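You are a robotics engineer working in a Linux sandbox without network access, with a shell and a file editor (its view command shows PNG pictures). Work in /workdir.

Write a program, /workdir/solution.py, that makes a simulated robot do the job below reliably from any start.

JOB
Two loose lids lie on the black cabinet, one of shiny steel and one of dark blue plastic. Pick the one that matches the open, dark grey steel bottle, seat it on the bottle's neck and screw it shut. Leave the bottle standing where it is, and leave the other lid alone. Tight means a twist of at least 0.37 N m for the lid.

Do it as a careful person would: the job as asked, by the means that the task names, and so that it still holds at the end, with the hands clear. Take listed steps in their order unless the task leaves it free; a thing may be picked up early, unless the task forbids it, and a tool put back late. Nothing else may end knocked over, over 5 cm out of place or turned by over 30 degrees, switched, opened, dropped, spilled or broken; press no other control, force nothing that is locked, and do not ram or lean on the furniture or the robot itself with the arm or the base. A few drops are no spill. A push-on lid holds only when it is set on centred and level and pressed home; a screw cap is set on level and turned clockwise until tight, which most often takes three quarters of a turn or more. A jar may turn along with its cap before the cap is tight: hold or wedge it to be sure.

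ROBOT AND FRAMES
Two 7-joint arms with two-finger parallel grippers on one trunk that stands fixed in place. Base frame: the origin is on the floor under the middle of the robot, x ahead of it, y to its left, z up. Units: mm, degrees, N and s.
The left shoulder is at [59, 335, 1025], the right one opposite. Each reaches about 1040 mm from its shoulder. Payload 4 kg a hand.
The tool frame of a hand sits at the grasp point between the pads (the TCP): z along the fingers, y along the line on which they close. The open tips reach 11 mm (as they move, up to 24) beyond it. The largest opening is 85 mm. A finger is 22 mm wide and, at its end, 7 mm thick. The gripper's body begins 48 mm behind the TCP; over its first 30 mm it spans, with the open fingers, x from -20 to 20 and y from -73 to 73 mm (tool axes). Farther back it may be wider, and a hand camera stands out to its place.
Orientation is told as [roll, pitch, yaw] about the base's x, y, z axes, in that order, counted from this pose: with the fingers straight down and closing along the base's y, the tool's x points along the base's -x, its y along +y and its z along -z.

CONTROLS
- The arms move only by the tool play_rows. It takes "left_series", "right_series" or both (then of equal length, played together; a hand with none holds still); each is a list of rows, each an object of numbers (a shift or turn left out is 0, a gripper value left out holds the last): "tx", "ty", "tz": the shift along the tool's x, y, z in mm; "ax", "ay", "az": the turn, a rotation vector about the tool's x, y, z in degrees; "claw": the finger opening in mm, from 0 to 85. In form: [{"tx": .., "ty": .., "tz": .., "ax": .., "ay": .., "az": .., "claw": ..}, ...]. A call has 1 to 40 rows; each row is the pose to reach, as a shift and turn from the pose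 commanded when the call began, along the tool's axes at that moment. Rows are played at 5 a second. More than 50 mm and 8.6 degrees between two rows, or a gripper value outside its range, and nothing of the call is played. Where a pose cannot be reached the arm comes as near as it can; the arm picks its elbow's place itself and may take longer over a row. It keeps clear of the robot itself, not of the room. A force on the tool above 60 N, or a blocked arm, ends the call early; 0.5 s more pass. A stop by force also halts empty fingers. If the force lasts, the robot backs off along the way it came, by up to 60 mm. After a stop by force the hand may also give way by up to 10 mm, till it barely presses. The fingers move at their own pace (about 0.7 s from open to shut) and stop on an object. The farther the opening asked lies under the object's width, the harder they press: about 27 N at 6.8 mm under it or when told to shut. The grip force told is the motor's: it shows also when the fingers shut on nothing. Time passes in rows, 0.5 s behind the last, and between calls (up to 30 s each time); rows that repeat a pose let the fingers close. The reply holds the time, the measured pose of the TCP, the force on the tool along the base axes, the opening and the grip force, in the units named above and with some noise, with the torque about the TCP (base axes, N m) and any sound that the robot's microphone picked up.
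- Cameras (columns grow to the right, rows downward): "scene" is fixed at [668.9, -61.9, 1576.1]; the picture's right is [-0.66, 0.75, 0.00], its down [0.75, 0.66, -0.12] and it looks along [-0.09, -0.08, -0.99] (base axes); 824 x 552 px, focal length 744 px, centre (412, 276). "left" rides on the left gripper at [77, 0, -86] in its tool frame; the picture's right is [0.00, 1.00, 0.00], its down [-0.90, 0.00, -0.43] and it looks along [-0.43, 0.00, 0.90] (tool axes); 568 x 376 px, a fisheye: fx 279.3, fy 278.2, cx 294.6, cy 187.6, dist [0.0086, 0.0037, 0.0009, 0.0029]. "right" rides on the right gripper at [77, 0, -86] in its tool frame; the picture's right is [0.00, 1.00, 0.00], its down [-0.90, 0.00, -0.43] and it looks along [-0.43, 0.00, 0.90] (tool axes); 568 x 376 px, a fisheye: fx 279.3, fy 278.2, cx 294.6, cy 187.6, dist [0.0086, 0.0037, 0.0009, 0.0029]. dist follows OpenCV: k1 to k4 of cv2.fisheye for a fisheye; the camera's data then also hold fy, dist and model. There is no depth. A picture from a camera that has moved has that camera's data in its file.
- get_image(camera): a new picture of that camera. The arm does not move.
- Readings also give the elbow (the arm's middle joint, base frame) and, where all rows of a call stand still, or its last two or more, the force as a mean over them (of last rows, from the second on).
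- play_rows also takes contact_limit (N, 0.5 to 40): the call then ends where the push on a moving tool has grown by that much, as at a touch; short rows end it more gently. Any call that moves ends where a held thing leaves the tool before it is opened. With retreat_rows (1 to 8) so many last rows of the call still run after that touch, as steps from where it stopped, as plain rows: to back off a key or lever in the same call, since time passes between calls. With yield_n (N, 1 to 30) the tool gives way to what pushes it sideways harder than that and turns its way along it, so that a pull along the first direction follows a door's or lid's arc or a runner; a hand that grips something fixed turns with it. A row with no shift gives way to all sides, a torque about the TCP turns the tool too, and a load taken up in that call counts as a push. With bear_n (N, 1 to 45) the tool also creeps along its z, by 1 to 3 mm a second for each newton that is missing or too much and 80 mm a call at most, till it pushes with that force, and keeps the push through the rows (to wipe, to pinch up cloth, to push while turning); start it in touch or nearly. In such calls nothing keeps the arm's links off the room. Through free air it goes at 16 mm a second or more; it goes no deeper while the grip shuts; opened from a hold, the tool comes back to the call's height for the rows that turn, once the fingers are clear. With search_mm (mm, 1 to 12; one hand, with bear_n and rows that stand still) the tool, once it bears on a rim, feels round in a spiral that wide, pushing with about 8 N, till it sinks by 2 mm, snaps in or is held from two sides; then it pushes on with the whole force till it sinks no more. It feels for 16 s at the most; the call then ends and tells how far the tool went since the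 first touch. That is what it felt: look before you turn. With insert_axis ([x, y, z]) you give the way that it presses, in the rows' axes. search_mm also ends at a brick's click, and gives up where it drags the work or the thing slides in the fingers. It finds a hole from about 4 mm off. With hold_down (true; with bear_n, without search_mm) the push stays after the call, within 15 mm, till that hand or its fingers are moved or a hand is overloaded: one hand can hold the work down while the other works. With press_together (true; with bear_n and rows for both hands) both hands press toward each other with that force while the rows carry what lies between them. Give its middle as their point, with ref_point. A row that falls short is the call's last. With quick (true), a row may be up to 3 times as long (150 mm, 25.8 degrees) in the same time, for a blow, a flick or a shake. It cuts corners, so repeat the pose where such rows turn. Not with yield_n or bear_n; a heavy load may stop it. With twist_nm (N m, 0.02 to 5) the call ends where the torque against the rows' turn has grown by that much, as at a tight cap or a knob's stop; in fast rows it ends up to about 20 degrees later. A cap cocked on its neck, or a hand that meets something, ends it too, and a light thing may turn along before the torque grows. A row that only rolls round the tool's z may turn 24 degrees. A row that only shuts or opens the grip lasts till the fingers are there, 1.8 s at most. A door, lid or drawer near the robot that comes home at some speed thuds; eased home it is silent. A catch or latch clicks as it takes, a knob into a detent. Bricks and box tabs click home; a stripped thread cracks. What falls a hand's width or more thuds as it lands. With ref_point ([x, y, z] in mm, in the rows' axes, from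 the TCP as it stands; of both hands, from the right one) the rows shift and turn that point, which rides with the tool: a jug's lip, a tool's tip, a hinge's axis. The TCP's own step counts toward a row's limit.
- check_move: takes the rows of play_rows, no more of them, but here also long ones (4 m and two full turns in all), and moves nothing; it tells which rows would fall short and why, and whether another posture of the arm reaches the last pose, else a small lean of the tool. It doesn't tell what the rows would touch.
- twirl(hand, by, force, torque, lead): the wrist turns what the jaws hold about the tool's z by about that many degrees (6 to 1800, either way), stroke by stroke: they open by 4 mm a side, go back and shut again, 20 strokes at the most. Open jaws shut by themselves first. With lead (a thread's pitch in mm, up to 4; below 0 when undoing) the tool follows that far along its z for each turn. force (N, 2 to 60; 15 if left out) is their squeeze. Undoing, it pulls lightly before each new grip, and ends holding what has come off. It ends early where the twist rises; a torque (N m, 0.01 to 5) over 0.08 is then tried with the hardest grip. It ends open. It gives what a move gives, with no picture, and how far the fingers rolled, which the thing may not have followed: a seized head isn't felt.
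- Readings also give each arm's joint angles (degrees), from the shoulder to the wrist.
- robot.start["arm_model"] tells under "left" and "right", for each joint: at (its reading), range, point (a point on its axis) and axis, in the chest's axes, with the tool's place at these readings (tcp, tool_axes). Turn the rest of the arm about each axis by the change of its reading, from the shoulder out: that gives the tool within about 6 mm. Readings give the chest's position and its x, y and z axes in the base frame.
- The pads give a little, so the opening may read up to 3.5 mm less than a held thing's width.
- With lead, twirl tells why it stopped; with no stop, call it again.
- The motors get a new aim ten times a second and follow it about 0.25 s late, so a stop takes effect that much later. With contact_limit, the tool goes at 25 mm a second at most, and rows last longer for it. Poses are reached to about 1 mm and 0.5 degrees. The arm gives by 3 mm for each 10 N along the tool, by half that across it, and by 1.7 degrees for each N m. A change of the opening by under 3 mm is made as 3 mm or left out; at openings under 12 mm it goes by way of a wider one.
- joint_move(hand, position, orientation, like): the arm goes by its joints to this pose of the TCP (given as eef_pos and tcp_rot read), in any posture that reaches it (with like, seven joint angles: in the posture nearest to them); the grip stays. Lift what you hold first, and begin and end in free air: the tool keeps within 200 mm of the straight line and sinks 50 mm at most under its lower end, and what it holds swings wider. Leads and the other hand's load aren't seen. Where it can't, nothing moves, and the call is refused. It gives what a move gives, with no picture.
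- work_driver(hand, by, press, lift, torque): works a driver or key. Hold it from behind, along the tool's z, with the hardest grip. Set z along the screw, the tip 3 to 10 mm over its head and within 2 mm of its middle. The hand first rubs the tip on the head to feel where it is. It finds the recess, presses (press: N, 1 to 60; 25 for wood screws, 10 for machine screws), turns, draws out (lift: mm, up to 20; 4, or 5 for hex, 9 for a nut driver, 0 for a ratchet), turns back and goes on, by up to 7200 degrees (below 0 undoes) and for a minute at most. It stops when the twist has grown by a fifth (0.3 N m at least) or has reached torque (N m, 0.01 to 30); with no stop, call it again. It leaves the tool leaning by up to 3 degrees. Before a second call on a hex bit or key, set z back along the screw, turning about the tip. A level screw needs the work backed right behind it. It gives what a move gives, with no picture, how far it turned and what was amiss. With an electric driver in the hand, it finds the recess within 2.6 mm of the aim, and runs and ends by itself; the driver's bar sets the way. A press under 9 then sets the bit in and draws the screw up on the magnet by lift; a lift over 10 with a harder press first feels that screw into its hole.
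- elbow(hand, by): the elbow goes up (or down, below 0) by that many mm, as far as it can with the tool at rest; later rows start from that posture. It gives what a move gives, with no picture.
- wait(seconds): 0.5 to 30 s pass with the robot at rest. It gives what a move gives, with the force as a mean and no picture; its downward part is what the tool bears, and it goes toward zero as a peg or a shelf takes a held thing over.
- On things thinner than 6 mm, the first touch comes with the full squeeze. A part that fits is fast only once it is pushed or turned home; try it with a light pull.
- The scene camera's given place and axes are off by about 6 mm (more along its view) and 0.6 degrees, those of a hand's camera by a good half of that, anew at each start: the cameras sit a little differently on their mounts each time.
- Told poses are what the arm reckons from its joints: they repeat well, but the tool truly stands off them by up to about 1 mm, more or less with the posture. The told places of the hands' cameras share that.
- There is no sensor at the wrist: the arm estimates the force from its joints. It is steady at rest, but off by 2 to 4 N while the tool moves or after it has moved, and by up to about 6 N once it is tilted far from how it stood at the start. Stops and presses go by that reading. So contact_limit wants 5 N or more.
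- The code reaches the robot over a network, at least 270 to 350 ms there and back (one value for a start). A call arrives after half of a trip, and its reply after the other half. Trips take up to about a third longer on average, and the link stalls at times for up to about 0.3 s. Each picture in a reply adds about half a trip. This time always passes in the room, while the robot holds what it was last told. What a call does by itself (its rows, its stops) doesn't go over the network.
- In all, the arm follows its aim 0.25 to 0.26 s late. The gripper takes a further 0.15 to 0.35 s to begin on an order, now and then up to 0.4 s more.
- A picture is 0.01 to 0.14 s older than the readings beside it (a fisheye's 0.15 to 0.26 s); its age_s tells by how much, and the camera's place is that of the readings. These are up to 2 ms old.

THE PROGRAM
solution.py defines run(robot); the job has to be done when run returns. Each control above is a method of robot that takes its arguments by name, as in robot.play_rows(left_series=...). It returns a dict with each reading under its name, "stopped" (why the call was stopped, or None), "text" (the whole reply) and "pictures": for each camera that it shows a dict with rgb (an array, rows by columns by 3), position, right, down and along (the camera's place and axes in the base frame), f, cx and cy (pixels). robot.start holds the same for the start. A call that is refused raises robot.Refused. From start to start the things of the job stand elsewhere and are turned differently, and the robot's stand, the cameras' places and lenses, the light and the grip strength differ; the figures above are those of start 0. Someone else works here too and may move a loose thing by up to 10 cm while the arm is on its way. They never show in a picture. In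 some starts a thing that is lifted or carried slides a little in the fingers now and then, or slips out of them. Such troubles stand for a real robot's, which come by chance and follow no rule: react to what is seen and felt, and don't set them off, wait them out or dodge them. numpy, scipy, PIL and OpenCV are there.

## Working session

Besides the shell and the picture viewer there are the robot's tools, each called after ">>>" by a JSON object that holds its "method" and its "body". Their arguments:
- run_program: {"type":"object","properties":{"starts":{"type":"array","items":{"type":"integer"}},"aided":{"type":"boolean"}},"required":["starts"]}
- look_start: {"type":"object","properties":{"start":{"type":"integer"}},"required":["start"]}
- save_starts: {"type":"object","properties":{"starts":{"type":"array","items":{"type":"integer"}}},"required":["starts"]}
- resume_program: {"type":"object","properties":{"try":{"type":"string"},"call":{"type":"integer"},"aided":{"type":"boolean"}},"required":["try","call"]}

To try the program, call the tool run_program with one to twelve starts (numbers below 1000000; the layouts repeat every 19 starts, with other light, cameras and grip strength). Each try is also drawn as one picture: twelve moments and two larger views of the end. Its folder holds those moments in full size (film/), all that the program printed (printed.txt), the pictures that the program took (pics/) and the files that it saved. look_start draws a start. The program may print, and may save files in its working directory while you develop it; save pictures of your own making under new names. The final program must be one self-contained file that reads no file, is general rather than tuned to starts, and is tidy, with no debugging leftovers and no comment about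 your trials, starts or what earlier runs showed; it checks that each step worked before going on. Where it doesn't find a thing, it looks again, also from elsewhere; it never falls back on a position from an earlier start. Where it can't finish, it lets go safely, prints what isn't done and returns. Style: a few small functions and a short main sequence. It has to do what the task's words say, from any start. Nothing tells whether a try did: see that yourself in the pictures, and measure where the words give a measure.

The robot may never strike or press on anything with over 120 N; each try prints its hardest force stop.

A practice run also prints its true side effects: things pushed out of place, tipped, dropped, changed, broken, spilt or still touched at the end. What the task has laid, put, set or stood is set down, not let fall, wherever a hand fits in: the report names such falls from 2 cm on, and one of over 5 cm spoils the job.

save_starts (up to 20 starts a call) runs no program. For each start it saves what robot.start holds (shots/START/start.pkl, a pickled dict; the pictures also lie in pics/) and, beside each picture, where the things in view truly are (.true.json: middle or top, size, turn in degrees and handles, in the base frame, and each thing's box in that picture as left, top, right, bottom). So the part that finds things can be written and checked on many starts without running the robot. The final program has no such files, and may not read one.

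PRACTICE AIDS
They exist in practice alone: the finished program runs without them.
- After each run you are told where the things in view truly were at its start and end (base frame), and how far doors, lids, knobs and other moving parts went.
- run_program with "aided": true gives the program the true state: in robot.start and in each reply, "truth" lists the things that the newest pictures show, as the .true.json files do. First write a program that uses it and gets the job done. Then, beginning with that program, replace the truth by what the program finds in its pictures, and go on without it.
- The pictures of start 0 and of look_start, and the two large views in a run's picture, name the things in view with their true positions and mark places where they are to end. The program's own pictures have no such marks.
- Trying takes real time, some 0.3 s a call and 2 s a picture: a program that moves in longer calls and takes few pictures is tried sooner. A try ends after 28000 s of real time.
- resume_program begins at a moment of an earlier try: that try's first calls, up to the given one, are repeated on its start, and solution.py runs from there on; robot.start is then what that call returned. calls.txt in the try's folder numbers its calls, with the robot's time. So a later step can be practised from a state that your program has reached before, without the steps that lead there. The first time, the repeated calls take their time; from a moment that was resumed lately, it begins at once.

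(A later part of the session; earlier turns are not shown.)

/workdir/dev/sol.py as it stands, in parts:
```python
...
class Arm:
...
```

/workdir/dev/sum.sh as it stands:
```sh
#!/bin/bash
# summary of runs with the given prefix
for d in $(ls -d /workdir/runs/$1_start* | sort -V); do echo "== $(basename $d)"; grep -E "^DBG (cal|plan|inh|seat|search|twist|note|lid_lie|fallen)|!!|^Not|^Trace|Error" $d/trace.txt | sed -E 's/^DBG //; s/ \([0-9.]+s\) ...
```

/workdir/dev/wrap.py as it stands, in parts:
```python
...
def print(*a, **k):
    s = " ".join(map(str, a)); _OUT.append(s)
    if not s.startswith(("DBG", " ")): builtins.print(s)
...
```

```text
truly, parts that move: leather camera bag flap turns from 0 (shut) to 120 (open) degrees: 41.8 at the start, 41.8 to 41.8 on the way, 41.8 at the end; filament printer power switch turns from 0 (shut) to 36 (open) degrees: -0 at the start, -0 to -0 on the way, -0 at the end; filament printer home button slides from 0 (shut) to 2 (open) mm: -0 at the start, -0 to -0 on the way, -0 at the end; spray bottle trigger turns from 0 (shut) to 20 (open) degrees: -0 at the start, -0 to -0 on the way, -0 at the end; air conditioner louver slides from 0 (shut) to 30 (open) mm: 0 at the start, 0 to 0 on the way, 0 at the end; filament printer load button slides from 0 (shut) to 2 (open) mm: -0 at the start, -0 to -0 on the way, -0 at the end; filament printer unload button slides from 0 (shut) to 2 (open) mm: -0 at the start, -0 to -0 on the way, -0 at the end; filament printer file button slides from 0 (shut) to 2 (open) mm: -0 at the start, -0 to -0 on the way, -0 at the end
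Done: the lid is screwed tight.

start 118: the program ran to its end; ended at 208 s after 101 calls; force stops 0; side effects: none; picture: runs/033_start118/film.png
truly, at the start (base frame, mm): steel bottle middle [832.0, 24.0, 701.0], turned -75.0 degrees; leather camera bag flap middle [598.0, 223.0, 784.0], turned to 41.8 degrees (shut 0.0, open 120.0); leather camera bag middle [598.0, 223.0, 655.0], turned -43.0 degrees; lid middle [792.0, 170.0, 741.0], turned -45.0 degrees; camera bag strap middle [525.0, 154.0, 604.0]; filament printer power switch middle [520.0, -449.0, 741.0], turned to -0.0 degrees (shut 0.0, open 36.0); earbud middle [539.0, 578.0, 779.0], turned -73.0 degrees; spray bottle trigger middle [869.0, -296.0, 800.0], turned to -0.0 degrees (shut 0.0, open 20.0); rubbing alcohol bottle middle [792.0, 170.0, 663.0], turned -45.0 degrees; earbud middle [511.0, 605.0, 779.0], turned -59.0 degrees; filament printer home button middle [498.0, -483.0, 737.0], slid to -0.0 (shut 0.0, open 2.0); lid middle [672.0, 36.0, 594.0], turned -45.0 degrees
truly, at the end (base frame, mm): steel bottle middle [832.0, 24.0, 701.0], turned -75.0 degrees; lid middle [832.0, 24.0, 812.0], turned 18.0 degrees; lid middle [792.0, 170.0, 741.0], turned -45.0 degrees; leather camera bag flap middle [598.0, 223.0, 784.0], turned to 41.8 degrees (shut 0.0, open 120.0); air conditioner louver middle [945.0, 280.0, 1055.0], slid to 0.0 (shut 0.0, open 30.0); spray bottle trigger middle [869.0, -296.0, 800.0], turned to -0.0 degrees (shut 0.0, open 20.0); rubbing alcohol bottle middle [792.0, 170.0, 663.0], turned -45.0 degrees; small glass jar middle [921.0, 56.0, 634.0], turned -45.0 degrees; glass of soil middle [1090.0, 70.0, 818.0], turned -45.0 degrees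; air conditioner warmer button middle [1074.0, 166.0, 921.0], slid to -0.0 (shut 0.0, open 2.0); air conditioner cooler button middle [1074.0, 166.0, 887.0], slid to -0.0 (shut 0.0, open 2.0); lid middle [828.0, -91.0, 586.0], turned -45.0 degrees; air conditioner mode button middle [1074.0, 166.0, 853.0], slid to -0.0 (shut 0.0, open 2.0); grease tub middle [898.0, -77.0, 605.0], turned -45.0 degrees; small glass jar middle [965.0, 11.0, 634.0], turned -45.0 degrees; air conditioner power button middle [1074.0, 166.0, 819.0], slid to -0.0 (shut 0.0, open 2.0)
truly, parts that move: leather camera bag flap turns from 0 (shut) to 120 (open) degrees: 41.8 at the start, 41.8 to 41.8 on the way, 41.8 at the end; filament printer power switch turns from 0 (shut) to 36 (open) degrees: -0 at the start, -0 to -0 on the way, -0 at the end; spray bottle trigger turns from 0 (shut) to 20 (open) degrees: -0 at the start, -0 to -0 on the way, -0 at the end; filament printer home button slides from 0 (shut) to 2 (open) mm: -0 at the start, -0 to -0 on the way, -0 at the end; filament printer load button slides from 0 (shut) to 2 (open) mm: -0 at the start, -0 to -0 on the way, -0 at the end; filament printer unload button slides from 0 (shut) to 2 (open) mm: -0 at the start, -0 to -0 on the way, -0 at the end; filament printer file button slides from 0 (shut) to 2 (open) mm: -0 at the start, -0 to -0 on the way, -0 at the end; filament printer print button slides from 0 (shut) to 2 (open) mm: -0 at the start, -0 to -0 on the way, -0 at the end
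Done: the lid is screwed tight.

start 119: the program ran to its end; ended at 197 s after 99 calls; force stops 0; side effects: none; picture: runs/033_start119/film.png
truly, at the start (base frame, mm): steel bottle middle [796.0, -175.0, 701.0], turned 128.0 degrees; leather camera bag flap middle [598.0, 223.0, 784.0], turned to 41.8 degrees (shut 0.0, open 120.0); filament printer power switch middle [520.0, -449.0, 741.0], turned to -0.0 degrees (shut 0.0, open 36.0); filament printer home button middle [498.0, -483.0, 737.0], slid to -0.0 (shut 0.0, open 2.0); print head middle [716.0, -573.0, 990.0], slid to 0.0 (shut 0.0, open 240.0); filament printer load button middle [476.0, -505.0, 737.0], slid to -0.0 (shut 0.0, open 2.0); printer second feed tube middle [636.0, -615.0, 1096.0]; filament printer unload button middle [454.0, -527.0, 737.0], slid to -0.0 (shut 0.0, open 2.0); filament printer file button middle [432.0, -549.0, 737.0], slid to -0.0 (shut 0.0, open 2.0); build plate middle [548.0, -618.0, 784.0], turned -135.0 degrees; heated bed middle [555.0, -625.0, 777.0], slid to 0.0 (shut 0.0, open 170.0); spray bottle trigger middle [869.0, -296.0, 800.0], turned to -0.0 degrees (shut 0.0, open 20.0); lid middle [792.0, 170.0, 741.0], turned -45.0 degrees; filament printer print button middle [410.0, -571.0, 737.0], slid to -0.0 (shut 0.0, open 2.0); leather camera bag middle [598.0, 223.0, 655.0], turned -43.0 degrees; filament printer stop button middle [388.0, -593.0, 737.0], slid to -0.0 (shut 0.0, open 2.0)
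truly, at the end (base frame, mm): steel bottle middle [796.0, -175.0, 701.0], turned 125.0 degrees; lid middle [796.0, -175.0, 812.0], turned 15.0 degrees; spray bottle middle [842.0, -283.0, 712.0], turned 155.0 degrees; print head middle [716.0, -573.0, 990.0], slid to 0.0 (shut 0.0, open 240.0); filament spool middle [989.0, -338.0, 790.0], turned -172.0 degrees; lid middle [829.0, -90.0, 586.0], turned -45.0 degrees; lid middle [792.0, 170.0, 741.0], turned -45.0 degrees; grease tub middle [898.0, -77.0, 605.0], turned -45.0 degrees; filament printer power switch middle [520.0, -449.0, 741.0], turned to -0.0 degrees (shut 0.0, open 36.0); printer second feed tube middle [636.0, -615.0, 1096.0]; small glass jar middle [921.0, 56.0, 634.0], turned -45.0 degrees; small glass jar middle [965.0, 11.0, 634.0], turned -45.0 degrees; wall hook middle [966.0, -148.0, 587.0], turned -45.0 degrees; filament printer home button middle [498.0, -483.0, 737.0], slid to -0.0 (shut 0.0, open 2.0); leather camera bag flap middle [598.0, 223.0, 784.0], turned to 41.8 degrees (shut 0.0, open 120.0); rubbing alcohol bottle middle [792.0, 170.0, 663.0], turned -45.0 degrees
truly, parts that move: leather camera bag flap turns from 0 (shut) to 120 (open) degrees: 41.8 at the start, 41.8 to 41.8 on the way, 41.8 at the end; filament printer power switch turns from 0 (shut) to 36 (open) degrees: -0 at the start, -0 to -0 on the way, -0 at the end; filament printer home button slides from 0 (shut) to 2 (open) mm: -0 at the start, -0 to -0 on the way, -0 at the end; print head slides from 0 (shut) to 240 (open) mm: 0 at the start, 0 to 0 on the way, 0 at the end; filament printer load button slides from 0 (shut) to 2 (open) mm: -0 at the start, -0 to -0 on the way, -0 at the end; filament printer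 unload button slides from 0 (shut) to 2 (open) mm: -0 at the start, -0 to -0 on the way, -0 at the end; filament printer file button slides from 0 (shut) to 2 (open) mm: -0 at the start, -0 to -0 on the way, -0 at the end; heated bed slides from 0 (shut) to 170 (open) mm: 0 at the start, 0 to 0 on the way, 0 at the end
Done: the lid is screwed tight.
```

View /workdir/runs/033_start117/film.png

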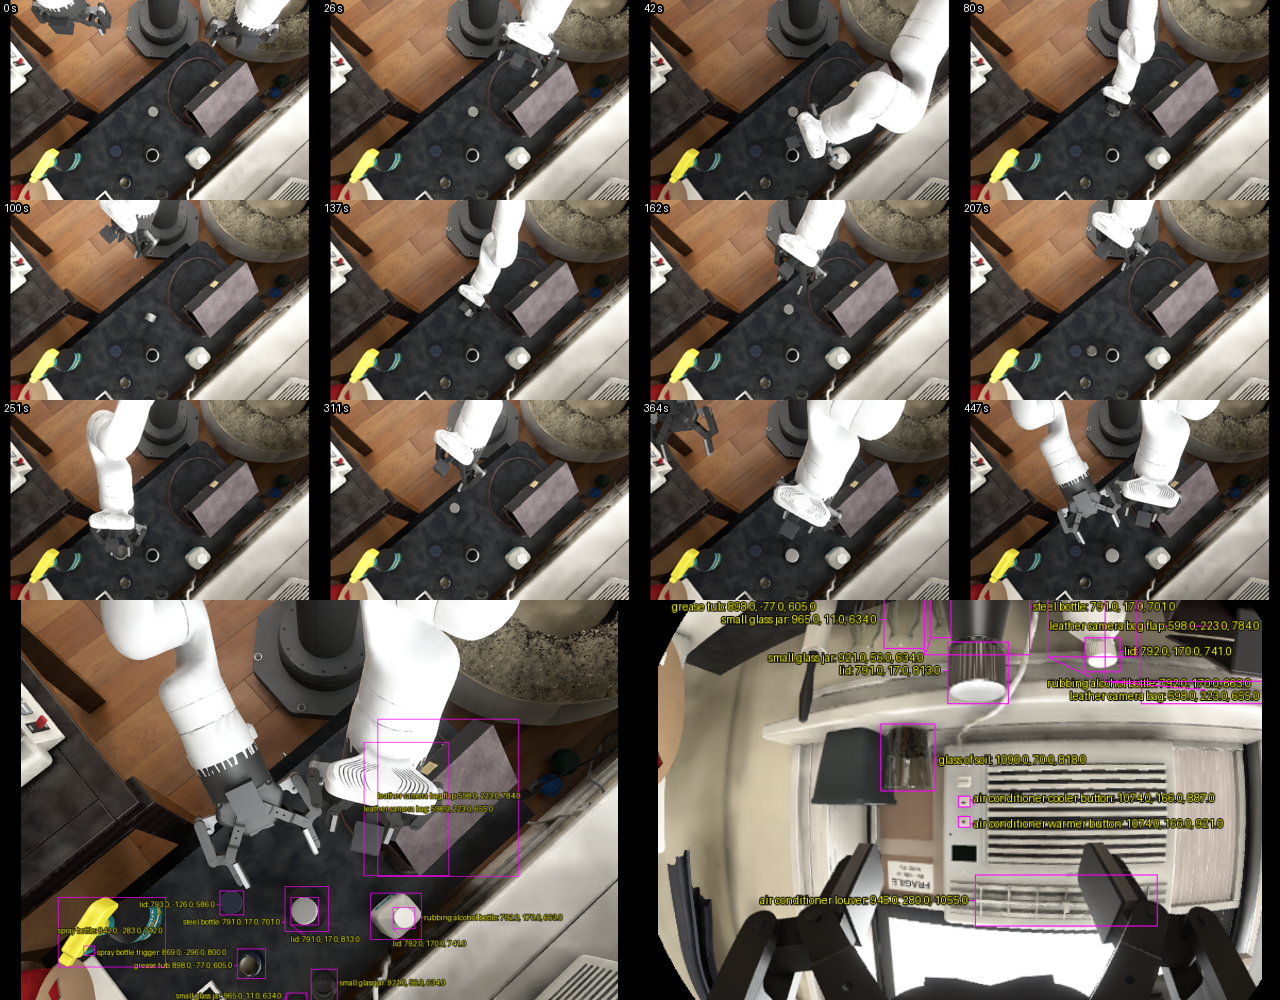

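```bash
cd /workdir && ls runs/033_start117 runs/033_start117/pics | head -90 | tr '\n' ' '; echo; cat runs/033_start117/printed.txt; grep -v "play_rows$" runs/033_start117/calls.txt | tr '\n' ';'; echo; grep -v "play_rows$" runs/033_start108/calls.txt | tr '\n' ';'
```

```text
runs/033_start117: calls.txt film film.png pics printed.txt solution.py  runs/033_start117/pics: 000_left.json 000_left.png 000_right.json 000_right.png 000_scene.json 000_scene.png 001_scene.json 001_scene.png 007_left.json 007_left.png 009_left.json 009_left.png 011_left.json 011_left.png 014_left.json 014_left.png 016_left.json 016_left.png 019_left.json 019_left.png 021_left.json 021_left.png 024_left.json 024_left.png 026_left.json 026_left.png 028_left.json 028_left.png 031_left.json 031_left.png 034_left.json 034_left.png 036_left.json 036_left.png 040_left.json 040_left.png 042_left.json 042_left.png 048_left.json 048_left.png 058_left.json 058_left.png 061_left.json 061_left.png 063_left.json 063_left.png 065_left.json 065_left.png 068_left.json 068_left.png 070_left.json 070_left.png 072_left.json 072_left.png 078_left.json 078_left.png 088_left.json 088_left.png 098_left.json 098_left.png 104_left.json 104_left.png 106_left.json 106_left.png 109_left.json 109_left.png 114_left.json 114_left.png 124_left.json 124_left.png 126_left.json 126_left.png 129_left.json 129_left.png 131_left.json 131_left.png 133_left.json 133_left.png 135_left.json 135_left.png 138_left.json 
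Done: the lid is screwed tight.
1 0.2 s get_image;2 4.1 s joint_move;4 14.7 s joint_move;6 16.2 s get_image;8 18.0 s get_image;10 19.9 s get_image;12 21.8 s get_image;14 24.5 s get_image;16 26.3 s get_image;18 29.0 s get_image;20 31.6 s get_image;22 33.6 s get_image;24 36.5 s get_image;26 39.4 s get_image;28 41.9 s get_image;30 46.1 s get_image;33 57.4 s get_image;35 59.7 s get_image;39 75.1 s get_image;45 89.0 s joint_move;47 91.7 s get_image;49 94.1 s get_image;51 96.3 s get_image;53 98.2 s get_image;55 100.7 s get_image;57 102.9 s get_image;59 105.5 s get_image;63 122.4 s get_image;71 140.6 s get_image;79 157.5 s get_image;82 163.8 s joint_move;84 167.1 s get_image;86 169.4 s get_image;88 171.7 s get_image;92 186.7 s get_image;99 200.6 s joint_move;101 203.1 s get_image;103 204.7 s get_image;105 207.1 s get_image;107 209.2 s get_image;109 212.4 s get_image;111 215.4 s get_image;113 218.7 s get_image;117 236.9 s get_image;127 261.9 s get_image;135 278.8 s get_image;143 295.5 s get_image;146 301.5 s joint_move;148 304.0 s get_image;150 305.8 s get_image;152 308.3 s get_image;156 323.2 s get_image;161 333.1 s get_image;168 351.4 s joint_move;170 354.7 s get_image;172 362.6 s joint_move;174 364.3 s get_image;177 375.6 s get_image;181 384.7 s get_image;
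1 0.2 s get_image;2 4.0 s joint_move;4 14.3 s joint_move;6 16.1 s get_image;8 18.2 s get_image;10 20.2 s get_image;12 22.2 s get_image;14 24.1 s get_image;16 26.2 s get_image;18 28.2 s get_image;20 30.1 s get_image;22 32.3 s get_image;24 34.2 s get_image;26 36.3 s get_image;28 38.9 s get_image;30 42.4 s get_image;33 52.6 s get_image;35 54.7 s get_image;39 70.7 s get_image;44 80.6 s get_image;51 97.4 s joint_move;53 100.1 s get_image;55 108.1 s joint_move;57 110.0 s get_image;60 123.0 s get_image;64 131.3 s get_image;
```

```bash
cd /workdir && cat > dev/exp_stale.py <<'E'

# test only: the program's own beliefs are made stale once at each stage
_locate, _seat, _seen = Arm.locate, seat_lid, {}
def locate(self, mark, near, height=1060, or_else=None):
    found = _locate(self, mark, near, height, or_else)
    key = (height, or_else is not None)
    if key in ((1060, True), (1140, False)) and not _seen.get(key):
        _seen[key] = True
        shift = np.array([-20, -80, 0]) if or_else else np.array([-70, -20, 0])
        print("DBG note stale", mark.name, found.round(), shift)
        return found + shift
    return found
Arm.locate = locate
def seat_lid(arm, lean, neck, room):
    if not _seen.get('seat'):
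        _seen['seat'] = True
        print("DBG note stale neck")
        neck = neck + (-30, 85, 0)
    return _seat(arm, lean, neck, room)
E
cat dev/sol.py dev/wrap.py dev/exp_stale.py > solution.py
```

```text
(no output)
```

>>> {"method": "run_program", "body": {"starts": [7], "aided": true}}

```text
start 7: the program ran to its end; ended at 253 s after 118 calls; force stops 0; side effects: none; picture: runs/034_start7/film.png
truly, at the start (base frame, mm): steel bottle middle [746.0, -30.0, 701.0], turned 119.0 degrees; leather camera bag flap middle [598.0, 223.0, 784.0], turned to 41.8 degrees (shut 0.0, open 120.0); filament printer power switch middle [520.0, -449.0, 741.0], turned to -0.0 degrees (shut 0.0, open 36.0); leather camera bag middle [598.0, 223.0, 655.0], turned -43.0 degrees; filament printer home button middle [498.0, -483.0, 737.0], slid to -0.0 (shut 0.0, open 2.0); filament printer load button middle [476.0, -505.0, 737.0], slid to -0.0 (shut 0.0, open 2.0); printer second feed tube middle [636.0, -615.0, 1096.0]; print head middle [716.0, -573.0, 990.0], slid to 0.0 (shut 0.0, open 240.0); lid middle [792.0, 170.0, 741.0], turned -45.0 degrees; earbud middle [539.0, 578.0, 779.0], turned -73.0 degrees; camera bag strap middle [525.0, 154.0, 604.0]; printer feed tube middle [646.0, -619.0, 1125.0]; filament printer unload button middle [454.0, -527.0, 737.0], slid to -0.0 (shut 0.0, open 2.0); earbud middle [511.0, 605.0, 779.0], turned -59.0 degrees; filament printer file button middle [432.0, -549.0, 737.0], slid to -0.0 (shut 0.0, open 2.0); printer print head cable middle [669.0, -629.0, 1130.0]
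truly, at the end (base frame, mm): steel bottle middle [746.0, -30.0, 701.0], turned 117.0 degrees; lid middle [746.0, -30.0, 813.0], turned 7.0 degrees; leather camera bag flap middle [598.0, 223.0, 784.0], turned to 41.8 degrees (shut 0.0, open 120.0); lid middle [792.0, 170.0, 741.0], turned -45.0 degrees; spray bottle trigger middle [869.0, -296.0, 800.0], turned to -0.0 degrees (shut 0.0, open 20.0); spray bottle middle [842.0, -283.0, 712.0], turned 155.0 degrees; lid middle [815.0, -104.0, 586.0], turned -45.0 degrees; rubbing alcohol bottle middle [792.0, 170.0, 663.0], turned -45.0 degrees; grease tub middle [898.0, -77.0, 605.0], turned -45.0 degrees; air conditioner louver middle [945.0, 280.0, 1055.0], slid to 0.0 (shut 0.0, open 30.0); small glass jar middle [921.0, 56.0, 634.0], turned -45.0 degrees; leather camera bag middle [598.0, 223.0, 655.0], turned -43.0 degrees; small glass jar middle [965.0, 11.0, 634.0], turned -45.0 degrees; camera bag strap middle [525.0, 154.0, 604.0]; filament spool middle [989.0, -338.0, 790.0], turned -172.0 degrees; glass of soil middle [1090.0, 70.0, 818.0], turned -45.0 degrees
truly, parts that move: leather camera bag flap turns from 0 (shut) to 120 (open) degrees: 41.8 at the start, 41.8 to 41.8 on the way, 41.8 at the end; filament printer power switch turns from 0 (shut) to 36 (open) degrees: -0 at the start, -0 to -0 on the way, -0 at the end; filament printer home button slides from 0 (shut) to 2 (open) mm: -0 at the start, -0 to -0 on the way, -0 at the end; filament printer load button slides from 0 (shut) to 2 (open) mm: -0 at the start, -0 to -0 on the way, -0 at the end; print head slides from 0 (shut) to 240 (open) mm: 0 at the start, 0 to 0 on the way, 0 at the end; filament printer unload button slides from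 0 (shut) to 2 (open) mm: -0 at the start, -0 to -0 on the way, -0 at the end; filament printer file button slides from 0 (shut) to 2 (open) mm: -0 at the start, -0 to -0 on the way, -0 at the end; filament printer print button slides from 0 (shut) to 2 (open) mm: -0 at the start, -0 to -0 on the way, -0 at the end
Done: the lid is screwed tight.
```

```bash
cd /workdir && cp dev/final.py solution.py && bash dev/sum.sh 034 150
```

```text
== 034_start7
calibrate [11, 8] [-1.97 -1.26 4.63 -0.08 -0.12 0.01]
note stale steel lid [658. 23. 608.] [-20 -80 0]
plan_pick lid[637.7 -57. 608. ] axis None neck[743.9 -30.6 823. ] heading -34 lean 30
lid_lie None
plan_pick lid[657.5 23. 608. ] axis None neck[744.7 -30.7 823. ] heading 12 lean 30
lid_lie [657.9 23.6 608. ] up True axis None
note stale neck
inhand [-0.7 -0. 0.1] 18.61 0.86
inhand [-0.3 -0.3 0.7] 18.72 0.82
 62 129s bring_lid/seat_lid/seat_lid/lower_lid/move l p[737.4, -25.5, 830.4] !! ["stopped in row 9 (left hand): the force on the tool changed by as mu
seat 21.6
note stale steel lid [744. -31. 830.] [-70 -20 0]
plan_hold top[674.2 -50.9 830. ] heading 30
plan_hold top[744. -30.7 830. ] heading 29
twists [0.11 0.05 0.04 0.01 0.38 0.59] lean 20
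```

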